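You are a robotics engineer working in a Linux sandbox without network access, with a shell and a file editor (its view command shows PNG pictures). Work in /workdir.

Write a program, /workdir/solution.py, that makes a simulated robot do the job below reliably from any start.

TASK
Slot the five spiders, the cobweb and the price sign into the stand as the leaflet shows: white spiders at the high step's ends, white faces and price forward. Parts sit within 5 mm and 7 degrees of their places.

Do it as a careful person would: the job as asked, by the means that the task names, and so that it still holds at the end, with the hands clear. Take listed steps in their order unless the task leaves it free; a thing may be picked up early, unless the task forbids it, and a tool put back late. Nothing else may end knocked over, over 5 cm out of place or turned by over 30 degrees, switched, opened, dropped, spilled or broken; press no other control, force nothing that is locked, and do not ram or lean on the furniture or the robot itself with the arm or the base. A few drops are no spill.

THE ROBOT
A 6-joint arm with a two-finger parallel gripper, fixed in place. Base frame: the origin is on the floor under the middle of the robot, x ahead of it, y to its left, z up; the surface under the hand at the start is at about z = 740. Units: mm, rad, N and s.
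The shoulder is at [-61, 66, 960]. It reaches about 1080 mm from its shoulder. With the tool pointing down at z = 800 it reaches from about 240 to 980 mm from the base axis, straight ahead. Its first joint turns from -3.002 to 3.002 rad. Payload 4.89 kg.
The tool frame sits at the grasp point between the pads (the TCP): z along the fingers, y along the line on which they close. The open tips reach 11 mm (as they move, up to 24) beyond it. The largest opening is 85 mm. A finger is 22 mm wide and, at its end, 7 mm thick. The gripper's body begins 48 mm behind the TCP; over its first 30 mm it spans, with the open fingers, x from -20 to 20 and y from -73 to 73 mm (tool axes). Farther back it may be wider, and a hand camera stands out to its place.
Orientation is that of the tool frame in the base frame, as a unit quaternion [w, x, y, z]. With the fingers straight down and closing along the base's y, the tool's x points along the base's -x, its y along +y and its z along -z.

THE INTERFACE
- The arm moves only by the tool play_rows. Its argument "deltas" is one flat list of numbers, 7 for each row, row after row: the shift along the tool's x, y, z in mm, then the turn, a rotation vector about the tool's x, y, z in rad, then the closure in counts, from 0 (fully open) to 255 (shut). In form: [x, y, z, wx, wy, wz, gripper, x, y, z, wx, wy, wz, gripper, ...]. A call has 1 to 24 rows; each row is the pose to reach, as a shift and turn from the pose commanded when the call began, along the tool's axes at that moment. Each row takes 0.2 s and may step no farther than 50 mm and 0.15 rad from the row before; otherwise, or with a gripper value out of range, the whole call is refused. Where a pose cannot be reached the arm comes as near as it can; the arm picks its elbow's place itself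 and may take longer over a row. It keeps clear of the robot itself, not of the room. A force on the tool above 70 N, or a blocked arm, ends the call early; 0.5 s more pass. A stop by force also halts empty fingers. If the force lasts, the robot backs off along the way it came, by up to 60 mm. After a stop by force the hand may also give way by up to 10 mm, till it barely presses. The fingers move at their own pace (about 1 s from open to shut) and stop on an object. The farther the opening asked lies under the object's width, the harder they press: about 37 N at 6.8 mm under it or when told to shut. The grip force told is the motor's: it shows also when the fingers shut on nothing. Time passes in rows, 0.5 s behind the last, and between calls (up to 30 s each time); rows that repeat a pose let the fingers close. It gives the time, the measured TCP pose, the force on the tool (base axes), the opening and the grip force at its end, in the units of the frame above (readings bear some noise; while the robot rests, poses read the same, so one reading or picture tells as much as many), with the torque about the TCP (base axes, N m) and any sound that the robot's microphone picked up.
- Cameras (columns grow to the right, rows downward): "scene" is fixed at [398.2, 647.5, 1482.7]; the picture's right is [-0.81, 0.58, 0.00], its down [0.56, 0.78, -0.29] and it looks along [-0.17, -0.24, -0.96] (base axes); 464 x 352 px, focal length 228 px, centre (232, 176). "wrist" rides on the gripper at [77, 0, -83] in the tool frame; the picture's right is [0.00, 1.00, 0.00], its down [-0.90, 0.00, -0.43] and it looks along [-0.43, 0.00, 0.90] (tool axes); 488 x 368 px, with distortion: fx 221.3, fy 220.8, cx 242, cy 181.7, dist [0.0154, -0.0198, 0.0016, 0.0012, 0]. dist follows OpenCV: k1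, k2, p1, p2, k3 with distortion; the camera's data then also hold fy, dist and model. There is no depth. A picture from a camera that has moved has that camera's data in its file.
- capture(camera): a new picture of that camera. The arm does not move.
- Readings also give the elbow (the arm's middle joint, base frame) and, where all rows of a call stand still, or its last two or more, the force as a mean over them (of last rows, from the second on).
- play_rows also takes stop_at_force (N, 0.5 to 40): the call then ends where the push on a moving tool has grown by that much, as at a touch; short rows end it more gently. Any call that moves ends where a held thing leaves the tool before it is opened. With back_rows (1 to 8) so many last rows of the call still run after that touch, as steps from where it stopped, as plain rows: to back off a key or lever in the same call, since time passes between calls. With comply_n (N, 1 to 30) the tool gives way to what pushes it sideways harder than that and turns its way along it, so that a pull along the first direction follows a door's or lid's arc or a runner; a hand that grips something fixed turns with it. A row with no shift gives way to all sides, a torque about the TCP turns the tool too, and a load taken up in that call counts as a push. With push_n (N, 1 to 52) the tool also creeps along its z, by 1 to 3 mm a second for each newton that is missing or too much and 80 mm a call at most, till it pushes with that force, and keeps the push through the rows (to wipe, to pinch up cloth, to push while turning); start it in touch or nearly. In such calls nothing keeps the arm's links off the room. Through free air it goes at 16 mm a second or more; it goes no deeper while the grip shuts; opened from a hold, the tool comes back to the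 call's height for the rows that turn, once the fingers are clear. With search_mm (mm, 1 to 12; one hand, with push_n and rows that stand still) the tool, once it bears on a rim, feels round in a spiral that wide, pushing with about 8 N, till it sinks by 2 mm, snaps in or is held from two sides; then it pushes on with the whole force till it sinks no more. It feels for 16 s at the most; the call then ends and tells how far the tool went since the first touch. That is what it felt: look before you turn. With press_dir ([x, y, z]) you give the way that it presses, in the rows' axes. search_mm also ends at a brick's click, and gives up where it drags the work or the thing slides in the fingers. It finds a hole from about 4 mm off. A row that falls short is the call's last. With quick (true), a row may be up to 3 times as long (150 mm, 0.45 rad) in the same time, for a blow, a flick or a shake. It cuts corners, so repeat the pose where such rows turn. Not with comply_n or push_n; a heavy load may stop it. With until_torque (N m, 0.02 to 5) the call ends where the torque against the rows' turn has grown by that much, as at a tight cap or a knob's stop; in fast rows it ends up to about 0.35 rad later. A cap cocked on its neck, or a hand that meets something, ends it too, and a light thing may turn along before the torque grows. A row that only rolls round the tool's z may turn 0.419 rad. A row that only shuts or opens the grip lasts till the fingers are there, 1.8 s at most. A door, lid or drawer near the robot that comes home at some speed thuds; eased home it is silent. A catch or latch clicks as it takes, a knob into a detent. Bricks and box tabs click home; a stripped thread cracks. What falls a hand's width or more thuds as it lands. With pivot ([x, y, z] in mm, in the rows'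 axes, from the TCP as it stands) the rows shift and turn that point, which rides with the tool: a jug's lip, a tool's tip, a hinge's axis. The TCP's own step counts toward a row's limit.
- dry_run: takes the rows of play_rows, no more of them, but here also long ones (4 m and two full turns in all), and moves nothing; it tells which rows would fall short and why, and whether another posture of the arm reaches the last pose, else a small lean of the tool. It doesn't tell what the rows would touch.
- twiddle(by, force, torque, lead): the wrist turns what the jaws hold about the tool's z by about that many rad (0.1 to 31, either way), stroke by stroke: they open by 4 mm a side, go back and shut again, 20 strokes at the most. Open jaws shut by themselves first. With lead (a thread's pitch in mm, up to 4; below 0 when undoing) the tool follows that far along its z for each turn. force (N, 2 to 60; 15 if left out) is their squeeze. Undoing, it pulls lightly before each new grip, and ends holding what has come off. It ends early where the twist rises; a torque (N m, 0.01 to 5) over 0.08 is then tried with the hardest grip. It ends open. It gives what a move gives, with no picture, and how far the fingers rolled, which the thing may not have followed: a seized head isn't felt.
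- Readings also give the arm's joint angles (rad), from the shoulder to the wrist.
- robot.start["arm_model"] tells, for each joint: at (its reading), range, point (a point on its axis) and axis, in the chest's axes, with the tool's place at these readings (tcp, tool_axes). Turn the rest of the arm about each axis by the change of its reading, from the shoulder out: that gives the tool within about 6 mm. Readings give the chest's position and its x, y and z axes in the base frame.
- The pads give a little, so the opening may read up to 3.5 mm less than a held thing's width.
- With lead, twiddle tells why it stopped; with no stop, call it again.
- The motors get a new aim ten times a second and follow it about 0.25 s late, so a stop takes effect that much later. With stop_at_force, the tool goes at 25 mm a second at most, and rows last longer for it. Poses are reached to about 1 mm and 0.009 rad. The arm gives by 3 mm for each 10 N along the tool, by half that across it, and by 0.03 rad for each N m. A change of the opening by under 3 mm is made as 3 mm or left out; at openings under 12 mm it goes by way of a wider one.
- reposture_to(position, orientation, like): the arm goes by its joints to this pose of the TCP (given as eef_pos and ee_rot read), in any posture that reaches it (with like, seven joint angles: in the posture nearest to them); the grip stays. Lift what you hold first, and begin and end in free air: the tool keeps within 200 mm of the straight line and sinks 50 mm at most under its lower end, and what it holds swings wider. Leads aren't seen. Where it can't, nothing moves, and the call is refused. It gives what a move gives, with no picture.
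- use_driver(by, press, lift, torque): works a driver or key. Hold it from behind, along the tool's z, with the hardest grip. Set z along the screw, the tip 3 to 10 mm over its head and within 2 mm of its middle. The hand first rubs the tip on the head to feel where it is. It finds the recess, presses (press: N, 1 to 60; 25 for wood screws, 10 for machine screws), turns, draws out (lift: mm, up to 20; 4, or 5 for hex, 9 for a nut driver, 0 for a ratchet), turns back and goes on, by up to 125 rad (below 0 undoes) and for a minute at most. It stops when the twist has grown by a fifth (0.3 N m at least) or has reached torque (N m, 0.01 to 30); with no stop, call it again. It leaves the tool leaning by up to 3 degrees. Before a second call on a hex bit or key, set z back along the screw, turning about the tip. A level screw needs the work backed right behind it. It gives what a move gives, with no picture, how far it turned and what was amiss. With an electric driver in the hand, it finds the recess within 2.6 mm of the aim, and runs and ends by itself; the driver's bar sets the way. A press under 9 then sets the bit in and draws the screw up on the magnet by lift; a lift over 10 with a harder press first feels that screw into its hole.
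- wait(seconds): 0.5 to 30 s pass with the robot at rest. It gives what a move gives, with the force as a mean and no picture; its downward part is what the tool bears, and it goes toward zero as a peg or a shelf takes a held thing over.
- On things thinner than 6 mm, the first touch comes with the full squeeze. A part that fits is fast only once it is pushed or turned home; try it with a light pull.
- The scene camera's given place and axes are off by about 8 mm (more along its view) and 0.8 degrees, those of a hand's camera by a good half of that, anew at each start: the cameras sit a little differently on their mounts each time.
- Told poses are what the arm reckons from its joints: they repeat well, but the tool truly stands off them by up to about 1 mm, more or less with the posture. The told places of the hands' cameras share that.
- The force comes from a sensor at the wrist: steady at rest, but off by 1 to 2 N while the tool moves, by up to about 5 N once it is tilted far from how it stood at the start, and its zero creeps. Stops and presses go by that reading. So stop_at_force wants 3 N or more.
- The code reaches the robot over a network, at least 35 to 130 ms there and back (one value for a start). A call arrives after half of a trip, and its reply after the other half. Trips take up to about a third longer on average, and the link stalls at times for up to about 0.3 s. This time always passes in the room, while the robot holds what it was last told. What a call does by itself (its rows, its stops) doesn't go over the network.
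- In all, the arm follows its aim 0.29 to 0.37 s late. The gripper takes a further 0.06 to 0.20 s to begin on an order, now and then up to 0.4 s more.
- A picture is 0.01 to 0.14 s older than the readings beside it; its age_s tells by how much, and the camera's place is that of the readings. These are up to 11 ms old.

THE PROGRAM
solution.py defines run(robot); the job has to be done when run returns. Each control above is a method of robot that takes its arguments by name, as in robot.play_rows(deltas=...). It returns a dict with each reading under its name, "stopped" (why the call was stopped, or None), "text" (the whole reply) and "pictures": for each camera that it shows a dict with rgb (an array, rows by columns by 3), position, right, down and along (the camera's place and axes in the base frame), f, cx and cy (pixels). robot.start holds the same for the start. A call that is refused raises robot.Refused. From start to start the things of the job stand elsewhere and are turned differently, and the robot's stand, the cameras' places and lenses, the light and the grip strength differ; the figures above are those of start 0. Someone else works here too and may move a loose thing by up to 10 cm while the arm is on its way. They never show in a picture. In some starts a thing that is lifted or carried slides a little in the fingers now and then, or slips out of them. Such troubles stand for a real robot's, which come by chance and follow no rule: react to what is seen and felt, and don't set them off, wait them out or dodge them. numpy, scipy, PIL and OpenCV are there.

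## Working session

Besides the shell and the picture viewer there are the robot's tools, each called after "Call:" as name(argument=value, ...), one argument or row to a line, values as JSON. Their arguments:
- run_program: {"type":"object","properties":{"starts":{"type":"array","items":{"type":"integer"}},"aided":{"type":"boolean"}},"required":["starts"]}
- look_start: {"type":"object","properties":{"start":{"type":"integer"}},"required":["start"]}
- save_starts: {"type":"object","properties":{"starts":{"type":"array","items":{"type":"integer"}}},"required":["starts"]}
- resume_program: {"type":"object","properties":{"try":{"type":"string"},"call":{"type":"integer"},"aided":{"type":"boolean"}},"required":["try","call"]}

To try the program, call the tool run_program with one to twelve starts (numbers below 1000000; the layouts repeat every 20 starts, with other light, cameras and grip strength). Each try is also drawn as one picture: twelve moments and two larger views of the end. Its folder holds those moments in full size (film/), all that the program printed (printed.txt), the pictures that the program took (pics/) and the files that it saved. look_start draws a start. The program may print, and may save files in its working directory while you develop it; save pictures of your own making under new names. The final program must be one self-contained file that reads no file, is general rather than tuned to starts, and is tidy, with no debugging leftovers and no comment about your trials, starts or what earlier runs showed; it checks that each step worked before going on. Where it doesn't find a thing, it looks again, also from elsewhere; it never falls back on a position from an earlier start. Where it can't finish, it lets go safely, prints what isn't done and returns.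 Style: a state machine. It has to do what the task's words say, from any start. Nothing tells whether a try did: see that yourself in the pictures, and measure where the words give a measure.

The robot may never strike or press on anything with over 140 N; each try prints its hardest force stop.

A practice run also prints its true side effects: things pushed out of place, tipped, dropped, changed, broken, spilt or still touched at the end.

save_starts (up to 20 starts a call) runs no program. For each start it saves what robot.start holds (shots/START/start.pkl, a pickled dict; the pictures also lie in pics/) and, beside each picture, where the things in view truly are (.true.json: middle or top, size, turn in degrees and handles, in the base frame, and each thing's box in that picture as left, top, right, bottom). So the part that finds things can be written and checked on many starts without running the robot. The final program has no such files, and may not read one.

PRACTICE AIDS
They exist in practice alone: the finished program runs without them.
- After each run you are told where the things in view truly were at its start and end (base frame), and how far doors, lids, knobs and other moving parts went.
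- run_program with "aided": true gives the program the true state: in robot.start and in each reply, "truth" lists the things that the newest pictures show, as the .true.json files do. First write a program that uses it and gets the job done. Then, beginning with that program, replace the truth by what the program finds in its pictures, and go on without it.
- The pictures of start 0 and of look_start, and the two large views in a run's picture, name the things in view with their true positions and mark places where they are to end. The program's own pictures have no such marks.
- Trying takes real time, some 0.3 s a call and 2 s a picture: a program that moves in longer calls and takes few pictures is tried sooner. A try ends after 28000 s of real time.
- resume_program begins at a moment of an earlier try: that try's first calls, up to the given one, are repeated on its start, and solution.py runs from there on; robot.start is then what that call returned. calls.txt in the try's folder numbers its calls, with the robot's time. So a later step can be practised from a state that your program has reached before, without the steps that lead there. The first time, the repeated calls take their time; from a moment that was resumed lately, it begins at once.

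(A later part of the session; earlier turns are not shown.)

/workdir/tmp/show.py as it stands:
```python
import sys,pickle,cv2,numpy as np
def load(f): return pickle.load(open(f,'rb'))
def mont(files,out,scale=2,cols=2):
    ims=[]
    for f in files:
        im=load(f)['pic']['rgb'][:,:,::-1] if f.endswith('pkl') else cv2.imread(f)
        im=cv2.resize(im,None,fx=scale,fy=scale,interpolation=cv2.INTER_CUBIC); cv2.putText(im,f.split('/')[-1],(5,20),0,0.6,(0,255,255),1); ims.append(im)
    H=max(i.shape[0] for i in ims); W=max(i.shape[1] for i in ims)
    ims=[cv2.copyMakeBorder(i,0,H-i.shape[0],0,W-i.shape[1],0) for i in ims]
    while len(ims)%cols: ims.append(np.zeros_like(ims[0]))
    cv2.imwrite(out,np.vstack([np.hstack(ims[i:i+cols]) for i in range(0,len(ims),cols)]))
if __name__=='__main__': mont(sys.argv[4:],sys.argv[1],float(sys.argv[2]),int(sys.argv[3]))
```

View /workdir/tmp/a.png

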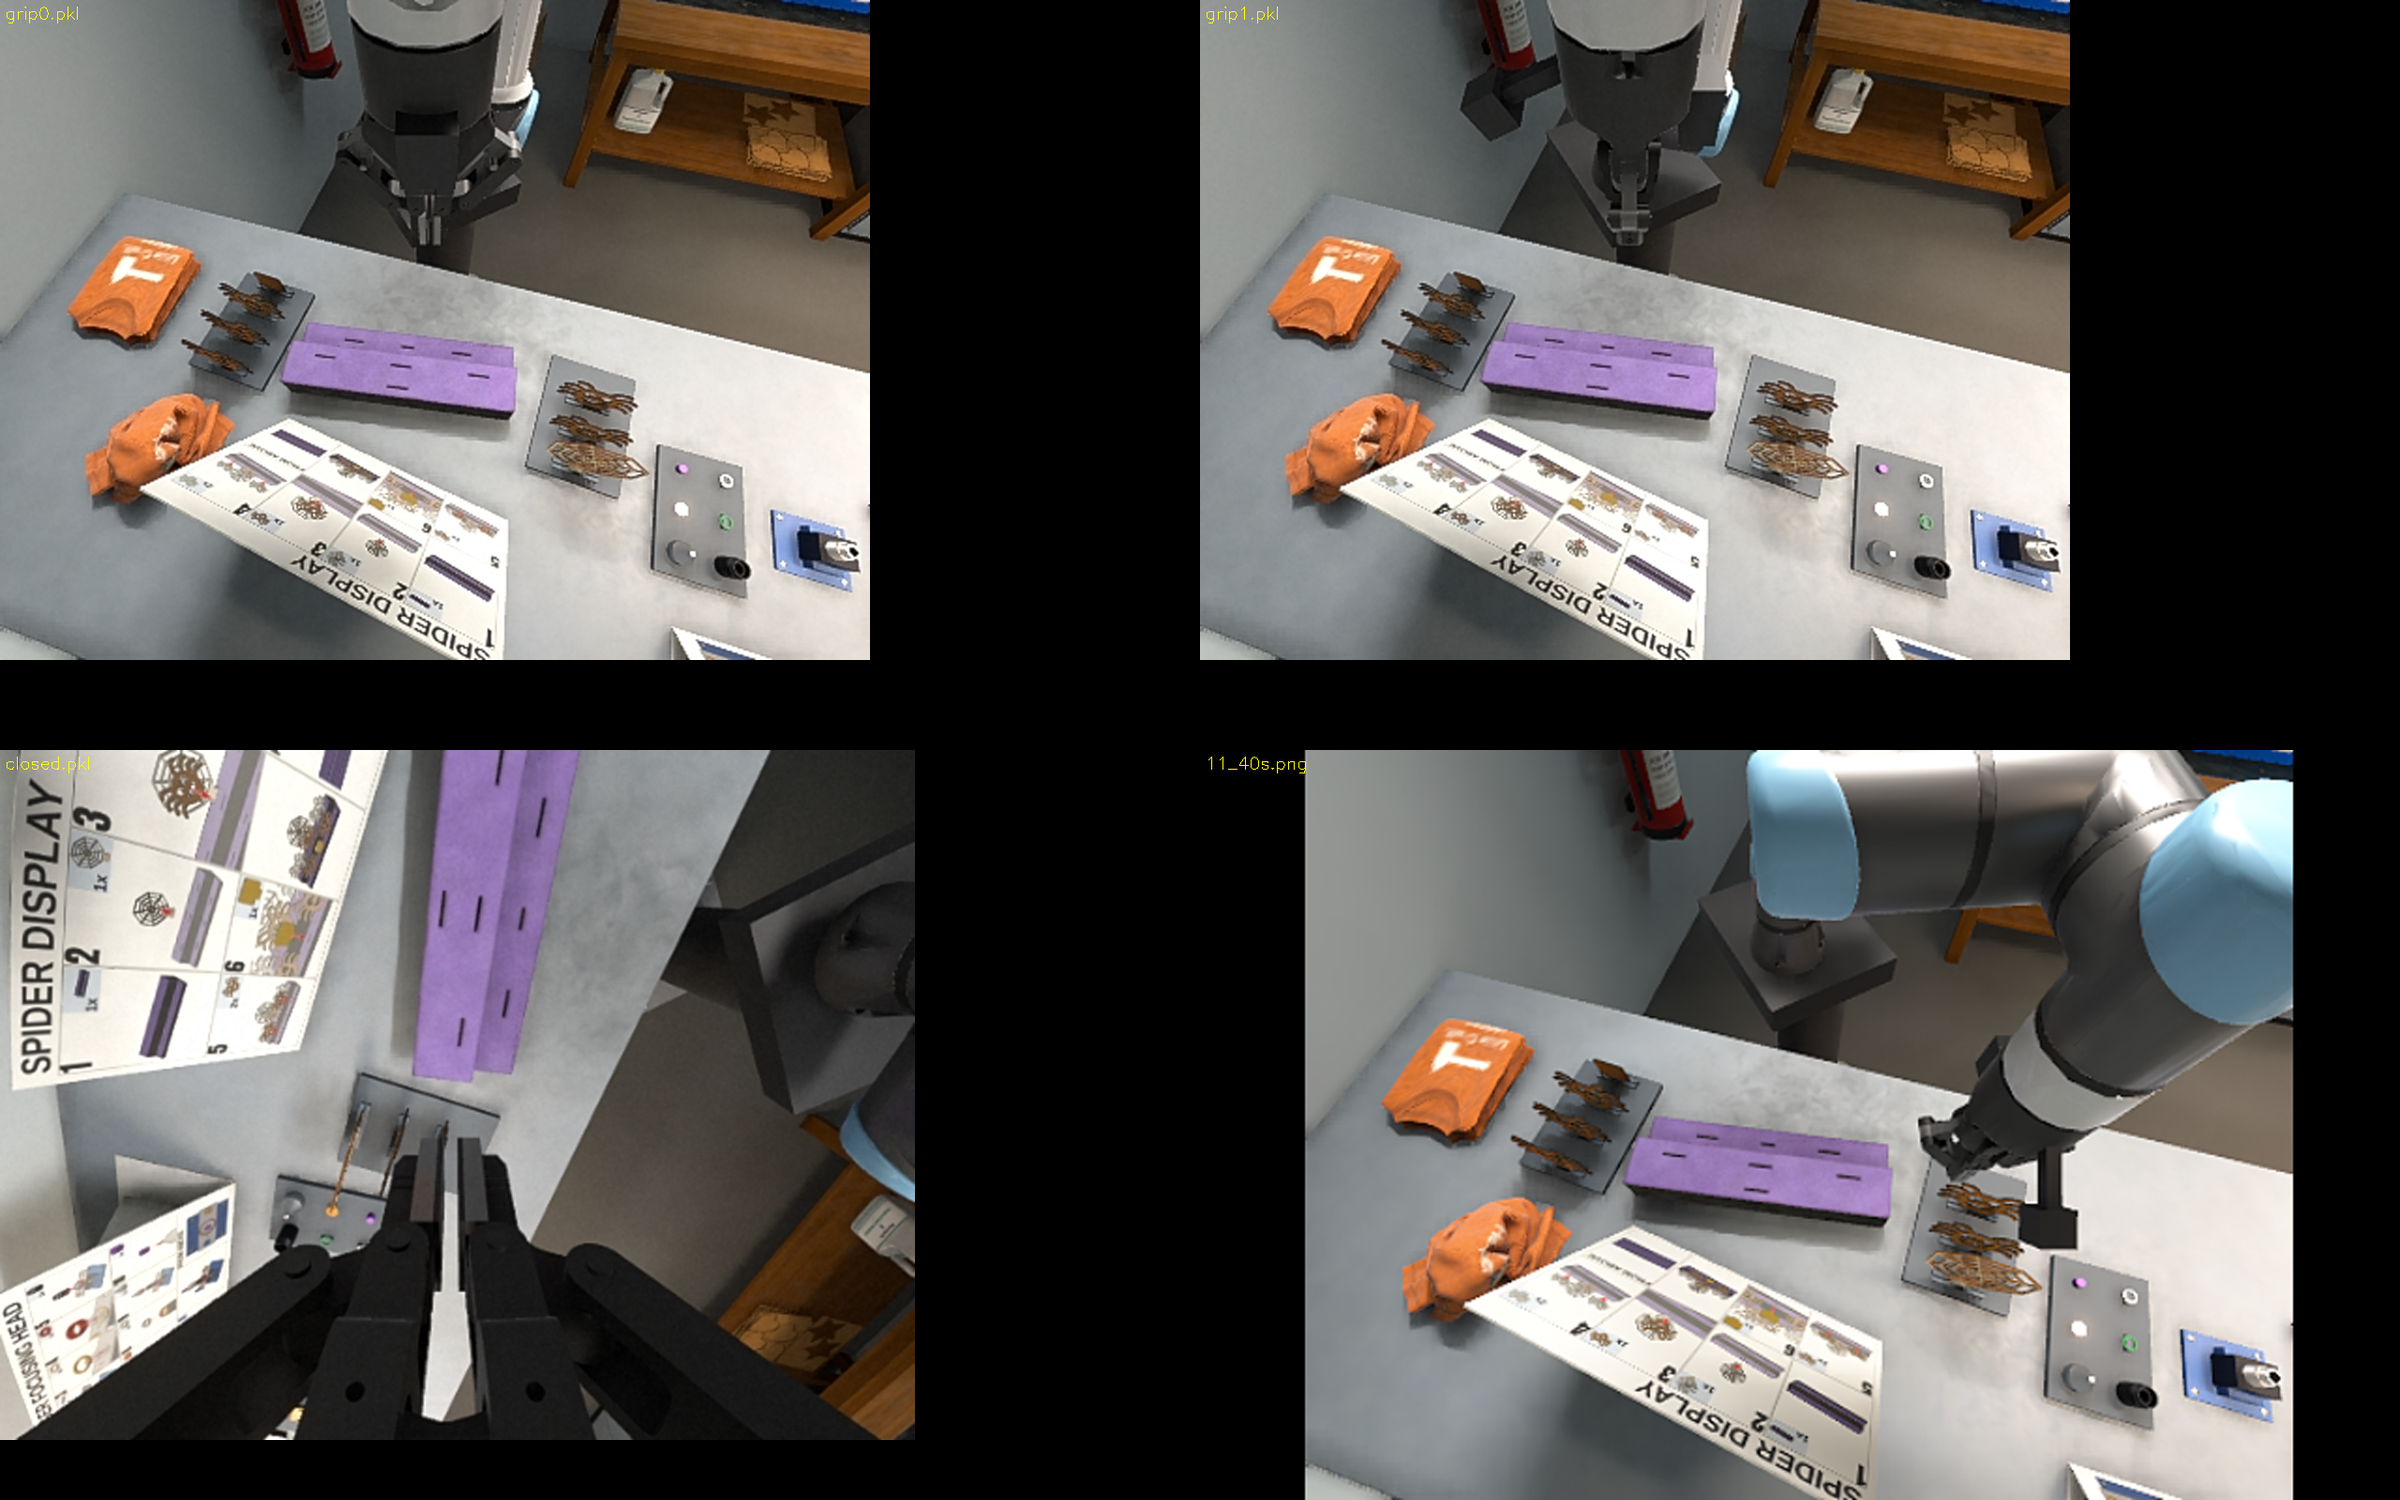

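```bash
cd /workdir; cat > tmp/lib.py <<'E'
import numpy as np, pickle, cv2
from scipy.spatial.transform import Rotation as Rot
CAM_P=np.array([77.,0,-83]); 
_a=np.array([-0.4301,0,0.9028]); CAM_R=np.column_stack([[0,1,0],np.cross(_a,[0,1,0]),_a])
def q2R(q): return Rot.from_quat([q[1],q[2],q[3],q[0]]).as_matrix()
def rv(v): return cv2.Rodrigues(np.array(v,float))[0]
def wrap(a): return (a+np.pi)%(2*np.pi)-np.pi
def att(yaw,tilt=0.,lean=0.):
    c,s=np.cos(yaw),np.sin(yaw)
    return np.array([[-c,-s,0],[-s,c,0],[0,0,-1.]])@rv([lean,0,0])@rv([0,-tilt,0])
down=att
def angles(R):
    yaw=np.arctan2(-R[0,1],R[1,1]); lean=np.arcsin(-R[2,1]); z=att(yaw,0,lean).T@R[:,2]
    return np.array([yaw,np.arctan2(-z[0],z[2]),lean])
class Arm:
    def __init__(s,robot):
        s.r=robot; s.last=robot.start; s.grip=0; s.n=0
    def pose(s): return np.array(s.last['eef_pos'],float), q2R(s.last['ee_rot'])
    def rows(s,deltas,**k):
        s.last=s.r.play_rows(deltas=[float(x) for x in np.ravel(deltas)],**k); return s.last
    def go(s,p,R,grip=None,step=40,astep=0.13,**k):
        if grip is not None: s.grip=grip
        p=np.array(p,float)
        for _ in range(6):
            p0,R0=s.pose(); a0=angles(R0); a1=angles(R)
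            az=lambda p: np.arctan2(p[1],p[0]-60)-np.arcsin(11/np.hypot(p[1],p[0]-60))
            a0[0]=az(p0)+wrap(a0[0]-az(p0)); a1[0]=az(p)+wrap(a1[0]-az(p))
            n=max(1,int(np.ceil(max(np.linalg.norm(p-p0)/step,np.linalg.norm(a1-a0)/astep))))
            m=min(n,24)
            s.rows([list(R0.T@(p-p0)*i/n)+list(Rot.from_matrix(R0.T@att(*(a0+(a1-a0)*i/n))).as_rotvec())+[s.grip] for i in range(1,m+1)],**k)
            if s.last['stopped'] or 'out of reach' in s.last['text']: print('stopped',s.last['text']); break
            if m==n: break
        return s.last
    def look(s,eye,target,yaw=None):
        eye=np.array(eye,float); a=np.array(target,float)-eye; a/=np.linalg.norm(a)
        if yaw is None: right=np.cross([0,0,1.],a)
        else: right=np.array([-np.sin(yaw),np.cos(yaw),0]); right-=a*(right@a)
        right/=np.linalg.norm(right)
        C=np.column_stack([right,np.cross(a,right),a]); R=C@CAM_R.T
        return s.go(eye-R@CAM_P,R)
    def snap(s,name,cam='wrist'):
        r=s.r.capture(camera=cam)
        pickle.dump({'pic':r['pictures'][cam],'last':{k:v for k,v in s.last.items() if k!='pictures'},'truth':r.get('truth')},open(name+'.pkl','wb'))
        return r
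def frame(c,yaw):
    y=np.radians(yaw); X=np.array([np.cos(y),np.sin(y),0]); Y=np.array([-np.sin(y),np.cos(y),0])
    return lambda x,yy,z: np.array([c[0],c[1],740.])+X*x+Y*yy+np.array([0,0,z])
def rep(a,tag,p=None,R=None):
    l=a.last; p0,R0=a.pose()
    print(tag,l['eef_pos'],'err',None if p is None else (p0-p).round(2),None if R is None else Rot.from_matrix(R0@R.T).as_rotvec().round(4),'F',l['wrist_force'],'T',l['torque'],'gap',l['finger_gap'],l['gripper_force'],l['stopped'])
E
cat tmp/lib.py > solution.py; cat >> solution.py <<'E'
def run(robot):
    a=Arm(robot)
    sc=robot.start['pictures']['scene']
    h=np.array([sc['along'][0],sc['along'][1],0]); h/=np.linalg.norm(h); yaw=np.arctan2(-h[1],-h[0])
    B=frame([140,687],-48); R=down(np.radians(-48))
    p=B(0,1,13+165-22+24)
    a.go(p+[0,0,100],R,grip=160); a.snap('pre0')
    for k in range(2): a.go(p+[0,0,40],R); rep(a,'pre',p+[0,0,40],R)
    a.go(p,R,step=10); rep(a,'at',p,R); a.snap('at')
    a.grip=255; a.rows([0]*6+[255]); rep(a,'shut',p,R); a.snap('shut')
    for i in range(4):
        a.go(p+[0,0,3*i+3],R); rep(a,'lift',p+[0,0,3*i+3],R)
    a.go(p+[0,0,130],R); rep(a,'up'); r=a.snap('held'); print([t for t in r['truth'] if 'cobweb cut' in t['name']])
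    p=sc['position']+h*200+np.array([0,0,-130])
    a.go(p+[0,0,-150],down(yaw+np.pi/2-np.pi));
    a.go(p,down(yaw+np.pi/2-np.pi)); a.snap('web','scene'); rep(a,'show')
    S=frame([311.927,381.637],-36.454); R=down(np.radians(-36.454))
    p=S(0,54.88,64.26+165-22+24)
    a.go(p+[0,0,100],R)
    a.go(S(0,75,64.26+165-22+24+10),R); a.snap('side'); a.go(p+[0,0,10],R)
    for k in range(2): a.go(p+[0,0,4],R); rep(a,'above',p+[0,0,4],R)
    r=a.snap('above'); print([t for t in r['truth'] if 'cobweb cut' in t['name']])
    for z in [1,-1,-3,-5,-7,-9,-11,-13]:
        a.go(p+[0,0,z],R,stop_at_force=3); rep(a,f'z{z}',p+[0,0,z],R)
        if a.last['stopped']: break
    a.snap('in')
E
```

```text
(no output)
```

Call:
run_program(
  starts=[16],
  aided=true,
)

```text
start 16: the program ran to its end; ended at 26 s after 29 calls; force stops 0; side effects: sp web is still touched; picture: runs/005_start16/film.png
truly, at the start (base frame, mm): stepped display stand middle [313.0, 383.0, 772.0], turned -36.0 degrees; brown display spider middle [52.0, 608.0, 803.0], turned -48.0 degrees; brown display spider middle [513.0, 141.0, 803.0], turned -48.0 degrees; brown display spider middle [602.0, 220.0, 803.0], turned -48.0 degrees; white display spider middle [97.0, 648.0, 803.0], turned -48.0 degrees; white display spider middle [557.0, 180.0, 803.0], turned -48.0 degrees; cobweb cutout middle [140.0, 687.0, 836.0], turned -48.0 degrees; price sign middle [468.0, 101.0, 782.0], turned -48.0 degrees; spider leaflet middle [486.0, 591.0, 873.0], turned -53.0 degrees; spider and price board middle [535.0, 160.0, 751.0], turned -48.0 degrees; spider and cobweb board middle [75.0, 628.0, 751.0], turned -48.0 degrees
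truly, at the end (base frame, mm): stepped display stand middle [313.0, 383.0, 772.0], turned -36.0 degrees; brown display spider middle [52.0, 608.0, 803.0], turned -48.0 degrees; brown display spider middle [513.0, 141.0, 803.0], turned -48.0 degrees; brown display spider middle [602.0, 220.0, 803.0], turned -48.0 degrees; white display spider middle [97.0, 648.0, 803.0], turned -48.0 degrees; white display spider middle [557.0, 180.0, 803.0], turned -48.0 degrees; cobweb cutout middle [345.0, 426.0, 877.0], turned -36.0 degrees; price sign middle [468.0, 101.0, 782.0], turned -48.0 degrees; spider leaflet middle [486.0, 591.0, 873.0], turned -53.0 degrees; spider and price board middle [535.0, 160.0, 751.0], turned -48.0 degrees; spider and cobweb board middle [75.0, 628.0, 751.0], turned -48.0 degrees
001] F [-0.1, 0.6, -0.9] T [-0.03, -0.05, -0.02] gap 2.7 24.2 None
lift [141.2, 687.7, 925.9] err [ 0.46  0.03 -0.1 ] [-0.0002  0.0045 -0.0001] F [0.6, 0.5, -0.4] T [0.08, -0.1, -0.02] gap 2.7 24.3 None
lift [139.8, 687.3, 929.4] err [-0.94 -0.37  0.4 ] [-0.0045 -0.0002 -0.0001] F [0.0, 0.2, -0.2] T [-0.03, 0.01, 0.01] gap 2.7 23.9 None
lift [141.2, 687.9, 931.6] err [ 0.46  0.23 -0.4 ] [-0.0045 -0.0002 -0.0001] F [-0.5, 0.4, -0.7] T [-0.05, -0.07, 0.0] gap 2.7 24.2 None
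up [140.8, 686.5, 1050.2] err None None F [-0.2, 0.6, -0.2] T [-0.07, -0.04, 0.0] gap 2.7 23.7 None
[{'name': 'cobweb cutout', 'centre': [140.0, 687.0, 961.0], 'size': [133.0, 165.0, 3.0], 'yaw': -48.0, 'tilt': 90, 'foot_top_z': [878.0, 1044.0]}]
show [301.0, 470.7, 1353.3] err None None F [-0.1, 0.0, -0.6] T [0.01, -0.02, 0.0] gap 2.7 23.7 None
above [344.1, 426.2, 975.1] err [-0.44  0.42 -0.16] [-0.0013  0.0025 -0.0028] F [0.7, -0.1, 0.2] T [-0.04, -0.18, 0.01] gap 2.7 23.4 None
above [345.0, 425.6, 975.0] err [ 0.46 -0.18 -0.26] [ 0.0006  0.0082 -0.0028] F [-0.4, 0.7, -0.2] T [-0.03, -0.07, 0.0] gap 2.7 24.2 None
[{'name': 'cobweb cutout', 'centre': [345.0, 426.0, 883.0], 'size': [133.0, 165.0, 3.0], 'yaw': -37.0, 'tilt': 90, 'foot_top_z': [801.0, 966.0]}]
z1 [344.0, 426.3, 973.1] err [-0.54  0.52  0.84] [-0.0019  0.0006  0.006 ] F [0.0, 0.2, 0.4] T [0.04, -0.03, 0.01] gap 2.7 23.9 None
z-1 [344.4, 425.5, 969.8] err [-0.14 -0.28 -0.46] [ 0.0025  0.0013 -0.0028] F [-0.7, 1.0, -0.5] T [0.09, 0.16, 0.01] gap 2.7 24.0 None
z-3 [344.6, 425.7, 968.6] err [ 0.06 -0.08  0.34] [ 0.0025  0.0013 -0.0028] F [-1.2, 1.1, 0.7] T [0.13, 0.14, 0.02] gap 2.7 24.4 None
stopped clock: 26.3
eef_pos: [344.3, 426.0, 968.3]
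ee_rot: [0.002, 0.313, 0.95, 0.001]
wrist_force: [-0.3, 0.5, 0.2]
torque: [0.0, -0.04, 0.0]
finger_gap: 2.7
gripper_force: 23.8
joint angles: [0.717, 0.098, 0.0, 1.93, 2.032, 1.571, 1.354]
elbow: [87.0, 33.1, 1383.1]
joints allow a turn about the tool's z of: [1.571, -4.363]
chest position: [-0.0, 0.0, 959.9]
chest axes: [[1.0, 0.0, 0.0], [0.0, 1.0, 0.0], [0.0, 0.0, 1.0]]
stopped in row 1: the force on the tool changed by as much as was asked; the commanded pose now lies on the row's line, as far along as the tool got
z-5 [344.3, 426.0, 968.3] err [-0.24  0.22  2.04] [ 0.0006 -0.0044 -0.0003] F [-0.3, 0.5, 0.2] T [0.0, -0.04, 0.0] gap 2.7 23.8 stopped in row 1: the force on the tool changed by as much as was asked; the commanded pose now lies on the row's line, as far along as the tool got
```

```bash
cd /workdir; R=runs/005_start16; cut -c1-200 $R/printed.txt | head -14; python3 tmp/show.py tmp/a.png 1.6 2 $R/{web,held,side,above}.pkl
```

```text
pre [140.8, 687.9, 959.7] err [ 0.06  0.23 -0.3 ] [-0.0008 -0.0018  0.0017] F [-0.2, -0.1, 0.0] T [0.03, -0.03, 0.03] gap 32.3 0.0 None
pre [140.7, 687.7, 959.8] err [-0.04  0.03 -0.2 ] [0.     0.     0.0017] F [-0.1, 0.3, 0.0] T [-0.02, -0.01, 0.02] gap 32.3 0.1 None
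at [140.8, 687.5, 920.4] err [ 0.06 -0.17  0.4 ] [ 0.      0.     -0.0054] F [-0.2, 0.0, 0.1] T [0.0, -0.04, 0.0] gap 32.3 0.0 None
shut [140.8, 687.6, 920.4] err [ 0.06 -0.07  0.4 ] [ 0.0018 -0.0008 -0.0072] F [-0.1, 0.5, 0.0] T [-0.01, -0.11, 0.03] gap 2.7 23.9 None
lift [140.9, 687.6, 922.6] err [ 0.16 -0.07 -0.4 ] [ 0.0028 -0.0035 -0.0001] F [-0.1, 0.6, -0.9] T [-0.03, -0.05, -0.02] gap 2.7 24.2 None
lift [141.2, 687.7, 925.9] err [ 0.46  0.03 -0.1 ] [-0.0002  0.0045 -0.0001] F [0.6, 0.5, -0.4] T [0.08, -0.1, -0.02] gap 2.7 24.3 None
lift [139.8, 687.3, 929.4] err [-0.94 -0.37  0.4 ] [-0.0045 -0.0002 -0.0001] F [0.0, 0.2, -0.2] T [-0.03, 0.01, 0.01] gap 2.7 23.9 None
lift [141.2, 687.9, 931.6] err [ 0.46  0.23 -0.4 ] [-0.0045 -0.0002 -0.0001] F [-0.5, 0.4, -0.7] T [-0.05, -0.07, 0.0] gap 2.7 24.2 None
up [140.8, 686.5, 1050.2] err None None F [-0.2, 0.6, -0.2] T [-0.07, -0.04, 0.0] gap 2.7 23.7 None
[{'name': 'cobweb cutout', 'centre': [140.0, 687.0, 961.0], 'size': [133.0, 165.0, 3.0], 'yaw': -48.0, 'tilt': 90, 'foot_top_z': [878.0, 1044.0]}]
show [301.0, 470.7, 1353.3] err None None F [-0.1, 0.0, -0.6] T [0.01, -0.02, 0.0] gap 2.7 23.7 None
above [344.1, 426.2, 975.1] err [-0.44  0.42 -0.16] [-0.0013  0.0025 -0.0028] F [0.7, -0.1, 0.2] T [-0.04, -0.18, 0.01] gap 2.7 23.4 None
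above [345.0, 425.6, 975.0] err [ 0.46 -0.18 -0.26] [ 0.0006  0.0082 -0.0028] F [-0.4, 0.7, -0.2] T [-0.03, -0.07, 0.0] gap 2.7 24.2 None
[{'name': 'cobweb cutout', 'centre': [345.0, 426.0, 883.0], 'size': [133.0, 165.0, 3.0], 'yaw': -37.0, 'tilt': 90, 'foot_top_z': [801.0, 966.0]}]
```

View /workdir/tmp/a.png

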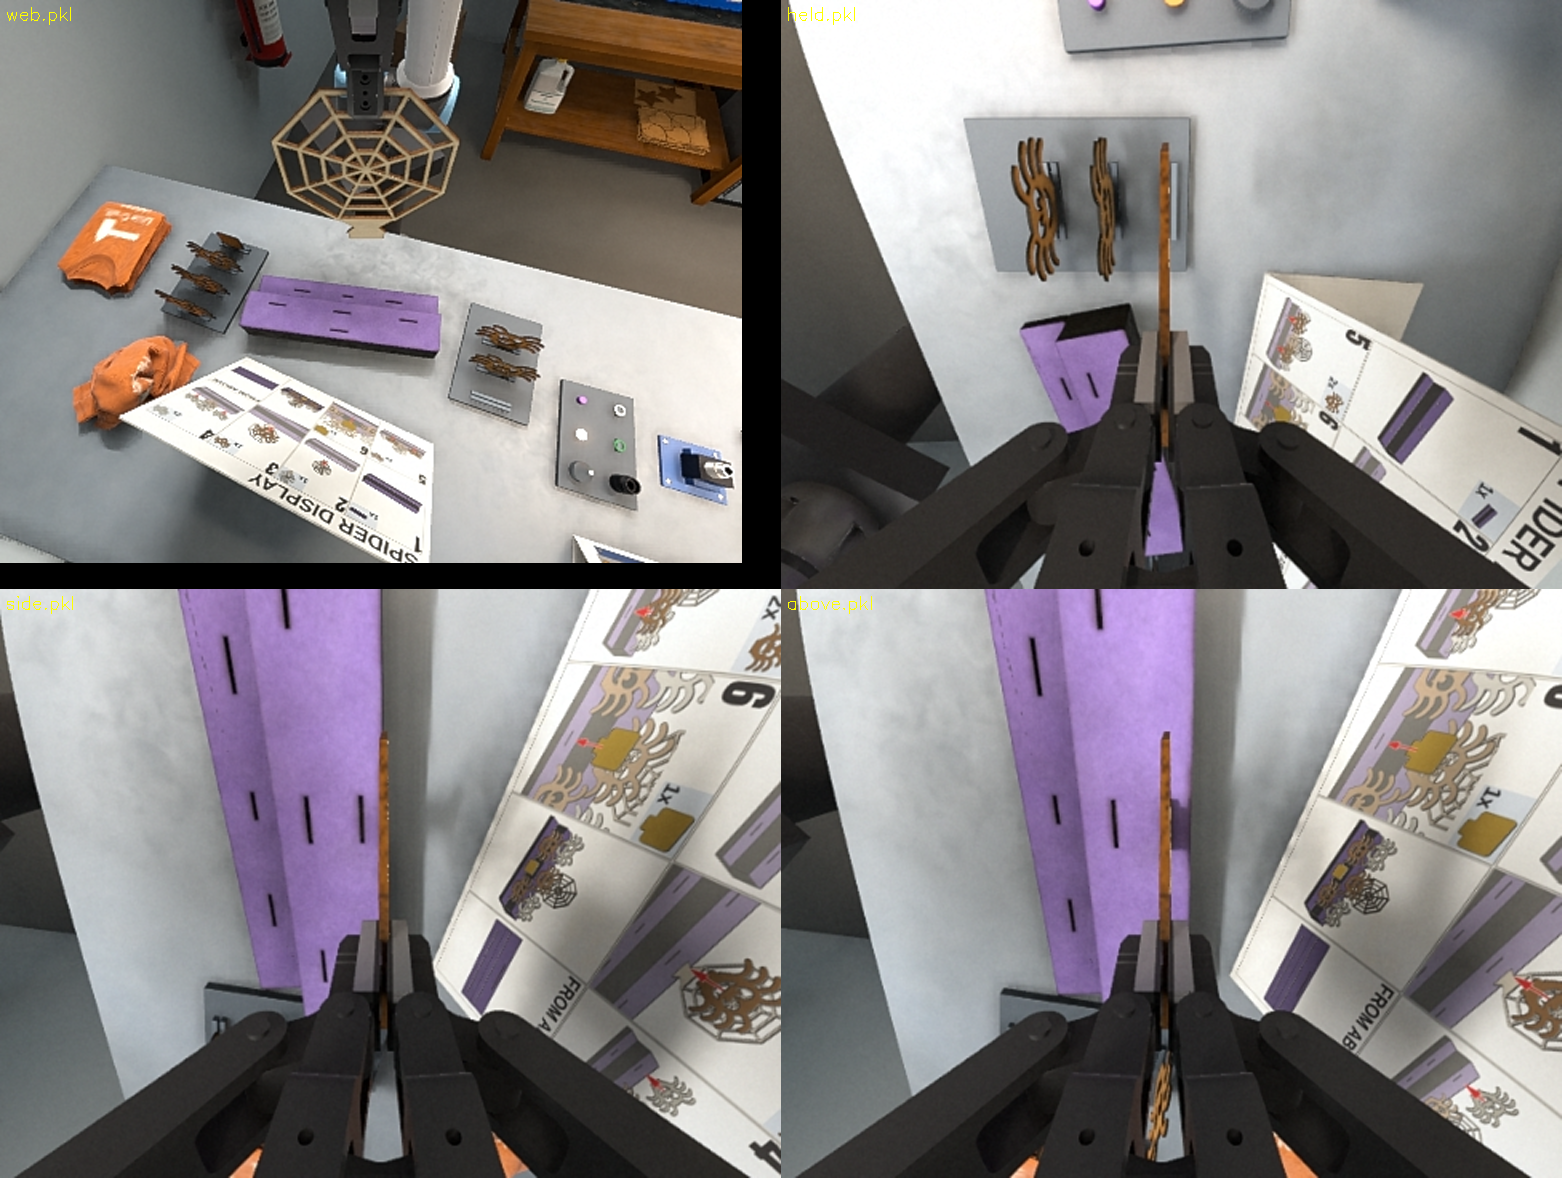

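```bash
cd /workdir; cat tmp/lib.py > solution.py; cat >> solution.py <<'E'
def run(robot):
    a=Arm(robot)
    R=down(0.); p=np.array([340,420,1040.])
    a.go(p,R,grip=200)
    p0,R0=a.pose(); j0=np.array(a.last['joint angles'])
    cum=np.zeros(6)
    def step(d,n=1,hold=0):
        nonlocal cum
        d=np.array(d,float); a.rows([list(d*(i+1)/n)+[200] for i in range(n)]+[list(d)+[200]]*hold); cum=cum+d
        p1,R1=a.pose()
        print(' '.join(f'{v:6.2f}' for v in np.r_[cum[:3],cum[3:]*1000]),'|',' '.join(f'{v:6.1f}' for v in np.r_[R0.T@(p1-p0),Rot.from_matrix(R0.T@R1).as_rotvec()*1000]-np.r_[cum[:3],cum[3:]*1000]),'|',((np.array(a.last['joint angles'])-j0)*1000).round().astype(int)[[0,1,3,4,5,6]],a.last['clock'])
    for i in range(3): step([0]*6)
    for i in range(8): step([0,0.25,0,0,0,0])
    for i in range(8): step([0,-0.25,0,0,0,0])
    print()
    for i in range(3): step([0,0,10,0,0,0],2); step([0,0,-10,0,0,0],2)
    print()
    for i in range(2): step([0,0,10,0,0,0],10,5); step([0,0,-10,0,0,0],10,5)
    print()
    for i in range(6): step([0,0,0,0.002,0,0])
    for i in range(6): step([0,0,2,0,0,0])
    step([0]*6,1,10)
E
```

```text
(no output)
```

Call:
run_program(
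  starts=[16],
)

```text
start 16: the program ran to its end; ended at 52 s after 43 calls; force stops 0; side effects: none; picture: runs/006_start16/film.png
truly, at the start (base frame, mm): stepped display stand middle [313.0, 383.0, 772.0], turned -36.0 degrees; brown display spider middle [52.0, 608.0, 803.0], turned -48.0 degrees; brown display spider middle [513.0, 141.0, 803.0], turned -48.0 degrees; brown display spider middle [602.0, 220.0, 803.0], turned -48.0 degrees; white display spider middle [97.0, 648.0, 803.0], turned -48.0 degrees; white display spider middle [557.0, 180.0, 803.0], turned -48.0 degrees; cobweb cutout middle [140.0, 687.0, 836.0], turned -48.0 degrees; price sign middle [468.0, 101.0, 782.0], turned -48.0 degrees; spider leaflet middle [486.0, 591.0, 873.0], turned -53.0 degrees; spider and price board middle [535.0, 160.0, 751.0], turned -48.0 degrees; spider and cobweb board middle [75.0, 628.0, 751.0], turned -48.0 degrees
truly, at the end (base frame, mm): stepped display stand middle [313.0, 383.0, 772.0], turned -36.0 degrees; brown display spider middle [52.0, 608.0, 803.0], turned -48.0 degrees; brown display spider middle [513.0, 141.0, 803.0], turned -48.0 degrees; brown display spider middle [602.0, 220.0, 803.0], turned -48.0 degrees; white display spider middle [97.0, 648.0, 803.0], turned -48.0 degrees; white display spider middle [557.0, 180.0, 803.0], turned -48.0 degrees; cobweb cutout middle [140.0, 687.0, 836.0], turned -48.0 degrees; price sign middle [468.0, 101.0, 782.0], turned -48.0 degrees; spider leaflet middle [486.0, 591.0, 873.0], turned -53.0 degrees; spider and price board middle [535.0, 160.0, 751.0], turned -48.0 degrees; spider and cobweb board middle [75.0, 628.0, 751.0], turned -48.0 degrees
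 0  7 21 28 -2  0] 18.4
  0.00   0.00   0.00   0.00   0.00   0.00 |   -0.2   -0.0   -0.4   -2.0   -2.0    2.0 | [ 0 -2  2  2 -2  0] 19.4
  0.00   0.00  10.00   0.00   0.00   0.00 |   -0.2    0.0    0.3   -2.0    0.0    2.0 | [ 0  7 21 28 -2  0] 20.5
  0.00   0.00   0.00   0.00   0.00   0.00 |   -0.1   -0.2   -0.6   -2.0   -2.0    2.0 | [ 0 -2  2  2 -2  0] 21.6
  0.00   0.00  10.00   0.00   0.00   0.00 |   -0.5    0.0   -0.2   -2.0    0.0    2.0 | [ 0  7 21 28 -2  0] 22.6
  0.00   0.00   0.00   0.00   0.00   0.00 |   -0.2   -0.3    0.2   -2.0   -2.0    2.0 | [ 0  0  4  4 -2  0] 23.7

  0.00   0.00  10.00   0.00   0.00   0.00 |   -0.5   -0.1   -0.6   -2.0   -2.0    2.0 | [ 0  5 21 28 -2  0] 27.4
  0.00   0.00   0.00   0.00   0.00   0.00 |   -0.2   -0.1   -0.1   -2.0   -2.0    2.0 | [ 0  0  2  2 -2  0] 31.0
  0.00   0.00  10.00   0.00   0.00   0.00 |   -0.5   -0.1   -0.5   -2.0   -2.0    2.0 | [ 0  5 21 28 -2 -2] 34.7
  0.00   0.00   0.00   0.00   0.00   0.00 |   -0.2   -0.0   -0.1   -2.0   -2.0    2.0 | [ 0  0  2  2 -2 -2] 38.4

  0.00   0.00   0.00   2.00   0.00   0.00 |   -0.2   -0.0   -0.1   -4.0   -2.0    2.0 | [ 0  0  2  2 -2 -2] 39.2
  0.00   0.00   0.00   4.00   0.00   0.00 |   -0.2   -0.0   -0.1   -6.0   -2.0    2.0 | [ 0  0  2  2 -2 -2] 40.1
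  0.00   0.00   0.00   6.00   0.00   0.00 |   -0.2   -0.0   -0.1   -8.0   -2.0    2.0 | [ 0  0  2  2 -2 -2] 40.9
  0.00   0.00   0.00   8.00   0.00   0.00 |   -0.2   -0.0    0.0   -2.0    4.0    2.0 | [ 2  3 -5 -9  1  0] 41.8
  0.00   0.00   0.00  10.00   0.00   0.00 |   -0.2   -0.0   -0.1   -6.0    4.0    2.0 | [ 2  3 -5 -9  1  0] 42.7
  0.00   0.00   0.00  12.00   0.00   0.00 |   -0.2   -0.0   -0.1   -8.0    4.0    2.0 | [ 2  3 -5 -9  1  0] 43.5
  0.00   0.00   2.00  12.00   0.00   0.00 |   -0.5   -0.1    0.1   -8.0    4.0    2.0 | [ 2  5 -2 -3  1  0] 44.4
  0.00   0.00   4.00  12.00   0.00   0.00 |   -0.7    0.1   -0.0   -8.0    4.0    2.0 | [2 7 2 2 1 0] 45.2
  0.00   0.00   6.00  12.00   0.00   0.00 |   -0.5    0.0    0.1   -6.0    4.0    2.0 | [2 9 7 7 1 0] 46.1
  0.00   0.00   8.00  12.00   0.00   0.00 |   -0.5    0.0   -0.0   -6.0    4.0    2.0 | [ 2 10 11 12  1  0] 47.0
  0.00   0.00  10.00  12.00   0.00   0.00 |   -0.7   -0.1    0.0   -6.0    4.0    2.0 | [ 2 10 14 18  1  0] 47.8
  0.00   0.00  12.00  12.00   0.00   0.00 |    0.2   -1.2    0.3   -8.0    4.0    2.0 | [ 0 10 21 25  1  0] 48.7
  0.00   0.00  12.00  12.00   0.00   0.00 |    0.2   -1.2    0.1   -8.0    4.0    2.0 | [ 0 10 21 25  1  0] 51.5
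```

```bash
cd /workdir; head -24 runs/006_start16/printed.txt
```

```text
  0.00   0.00   0.00   0.00   0.00   0.00 |   -0.3   -0.1    0.1   -2.0   -2.0    2.0 | [ 0  0  2  2 -2  0] 1.7
  0.00   0.00   0.00   0.00   0.00   0.00 |   -0.3   -0.1    0.1   -2.0   -2.0    2.0 | [ 0  0  2  2 -2  0] 2.6
  0.00   0.00   0.00   0.00   0.00   0.00 |   -0.3   -0.1    0.1   -2.0   -2.0    2.0 | [ 0  0  2  2 -2  0] 3.5
  0.00   0.25   0.00   0.00   0.00   0.00 |   -0.3   -0.4    0.1   -2.0   -2.0    2.0 | [ 0  0  2  2 -2  0] 4.3
  0.00   0.50   0.00   0.00   0.00   0.00 |   -0.3   -0.6    0.1   -2.0   -2.0    2.0 | [ 0  0  2  2 -2  0] 5.2
  0.00   0.75   0.00   0.00   0.00   0.00 |   -0.3   -0.9    0.1   -2.0   -2.0    2.0 | [ 0  0  2  2 -2  0] 6.1
  0.00   1.00   0.00   0.00   0.00   0.00 |   -0.3   -1.1    0.1   -2.0   -2.0    2.0 | [ 0  0  2  2 -2  0] 6.9
  0.00   1.25   0.00   0.00   0.00   0.00 |    0.6   -0.7   -0.0   -2.0   -2.0    2.0 | [2 0 2 2 0 2] 7.8
  0.00   1.50   0.00   0.00   0.00   0.00 |    0.1   -0.1   -0.0   -2.0   -2.0    2.0 | [ 3  2  0  2 -2  2] 8.7
  0.00   1.75   0.00   0.00   0.00   0.00 |    0.1   -0.3   -0.0   -2.0   -2.0    2.0 | [ 3  2  0  2 -2  2] 9.5
  0.00   2.00   0.00   0.00   0.00   0.00 |    0.1   -0.6   -0.0   -2.0   -2.0    2.0 | [ 3  2  0  2 -2  2] 10.4
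  0.00   1.75   0.00   0.00   0.00   0.00 |    0.1   -0.3   -0.0   -2.0   -2.0    2.0 | [ 3  2  0  2 -2  2] 11.2
  0.00   1.50   0.00   0.00   0.00   0.00 |    0.1   -0.1   -0.0   -2.0   -2.0    2.0 | [ 3  2  0  2 -2  2] 12.1
  0.00   1.25   0.00   0.00   0.00   0.00 |    0.1    0.2   -0.0   -2.0   -2.0    2.0 | [ 3  2  0  2 -2  2] 13.0
  0.00   1.00   0.00   0.00   0.00   0.00 |    0.5   -0.4   -0.2   -2.0   -2.0    2.0 | [ 2  0  2  2 -2  2] 13.8
  0.00   0.75   0.00   0.00   0.00   0.00 |    0.5   -0.1   -0.1   -2.0   -2.0    2.0 | [ 2  0  2  2 -2  2] 14.7
  0.00   0.50   0.00   0.00   0.00   0.00 |   -0.3   -0.6    0.0   -2.0   -2.0    2.0 | [ 0  0  2  2 -2  0] 15.6
  0.00   0.25   0.00   0.00   0.00   0.00 |   -0.3   -0.4    0.0   -2.0   -2.0    2.0 | [ 0  0  2  2 -2  0] 16.4
  0.00   0.00   0.00   0.00   0.00   0.00 |   -0.3   -0.1    0.0   -2.0   -2.0    2.0 | [ 0  0  2  2 -2  0] 17.3

  0.00   0.00  10.00   0.00   0.00   0.00 |   -0.3   -0.1    0.0   -2.0    0.0    2.0 | [ 0  7 21 28 -2  0] 18.4
  0.00   0.00   0.00   0.00   0.00   0.00 |   -0.2   -0.0   -0.4   -2.0   -2.0    2.0 | [ 0 -2  2  2 -2  0] 19.4
  0.00   0.00  10.00   0.00   0.00   0.00 |   -0.2    0.0    0.3   -2.0    0.0    2.0 | [ 0  7 21 28 -2  0] 20.5
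  0.00   0.00   0.00   0.00   0.00   0.00 |   -0.1   -0.2   -0.6   -2.0   -2.0    2.0 | [ 0 -2  2  2 -2  0] 21.6
```

```bash
cd /workdir; cat tmp/lib.py > solution.py; cat >> solution.py <<'E'
def run(robot):
    a=Arm(robot)
    T=robot.start['truth']
    sg=[t for t in T if t['name']=='price sign'][0]; st=[t for t in T if 'stand' in t['name']][0]
    yaw=sg['yaw']; B=frame(sg['centre'],yaw); R=down(np.radians(yaw))
    a.go([*a.pose()[0][:2],1080],R)
    def log(tag,name,snap=False):
        T=(a.snap(tag) if snap else a.last)['truth']; p,Rr=a.pose()
        c=[t for t in T if name in t['name']]
        if not c: print(tag,'none'); return
        t=min(c,key=lambda t:np.linalg.norm(np.array(t['centre'])-p))
        print(tag,a.last['clock'],(Rr.T@(np.array(t['centre'])-p)).round(1),t['tilt'],t['foot_top_z'][1]-t['foot_top_z'][0],a.last['finger_gap'],a.last['gripper_force'],a.last['stopped'] or '')
    for name,y,z in [('white',120,66),('price',0,43)]:
        p=B(0,y,13+z+24)
        a.go(p+[0,0,130],R,grip=170); a.snap('pre')
        a.go(p,R,step=20); log('at',name)
        a.grip=255; a.rows([0]*6+[255]); log('shut',name)
        a.go(p+[0,0,15],R,step=5); log('lift',name)
        a.go(p+[0,0,150],R); log('up',name,True)
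        q=np.array([*st['centre'][:2],1000])
        for i in range(3):
            a.go(q,down(np.radians(yaw+60))); log('there',name)
            a.go(q-[0,0,60],down(np.radians(yaw+60))); log('low',name)
            a.go(p+[0,0,150],R); log('back',name)
        log('end',name,True)
        a.go(p+[0,0,25],R); a.go(p+[0,0,-1],R,stop_at_force=3); log('down',name)
        a.grip=200; a.rows([0]*6+[200]); a.go(p+[0,0,130],R)
E
```

```text
(no output)
```

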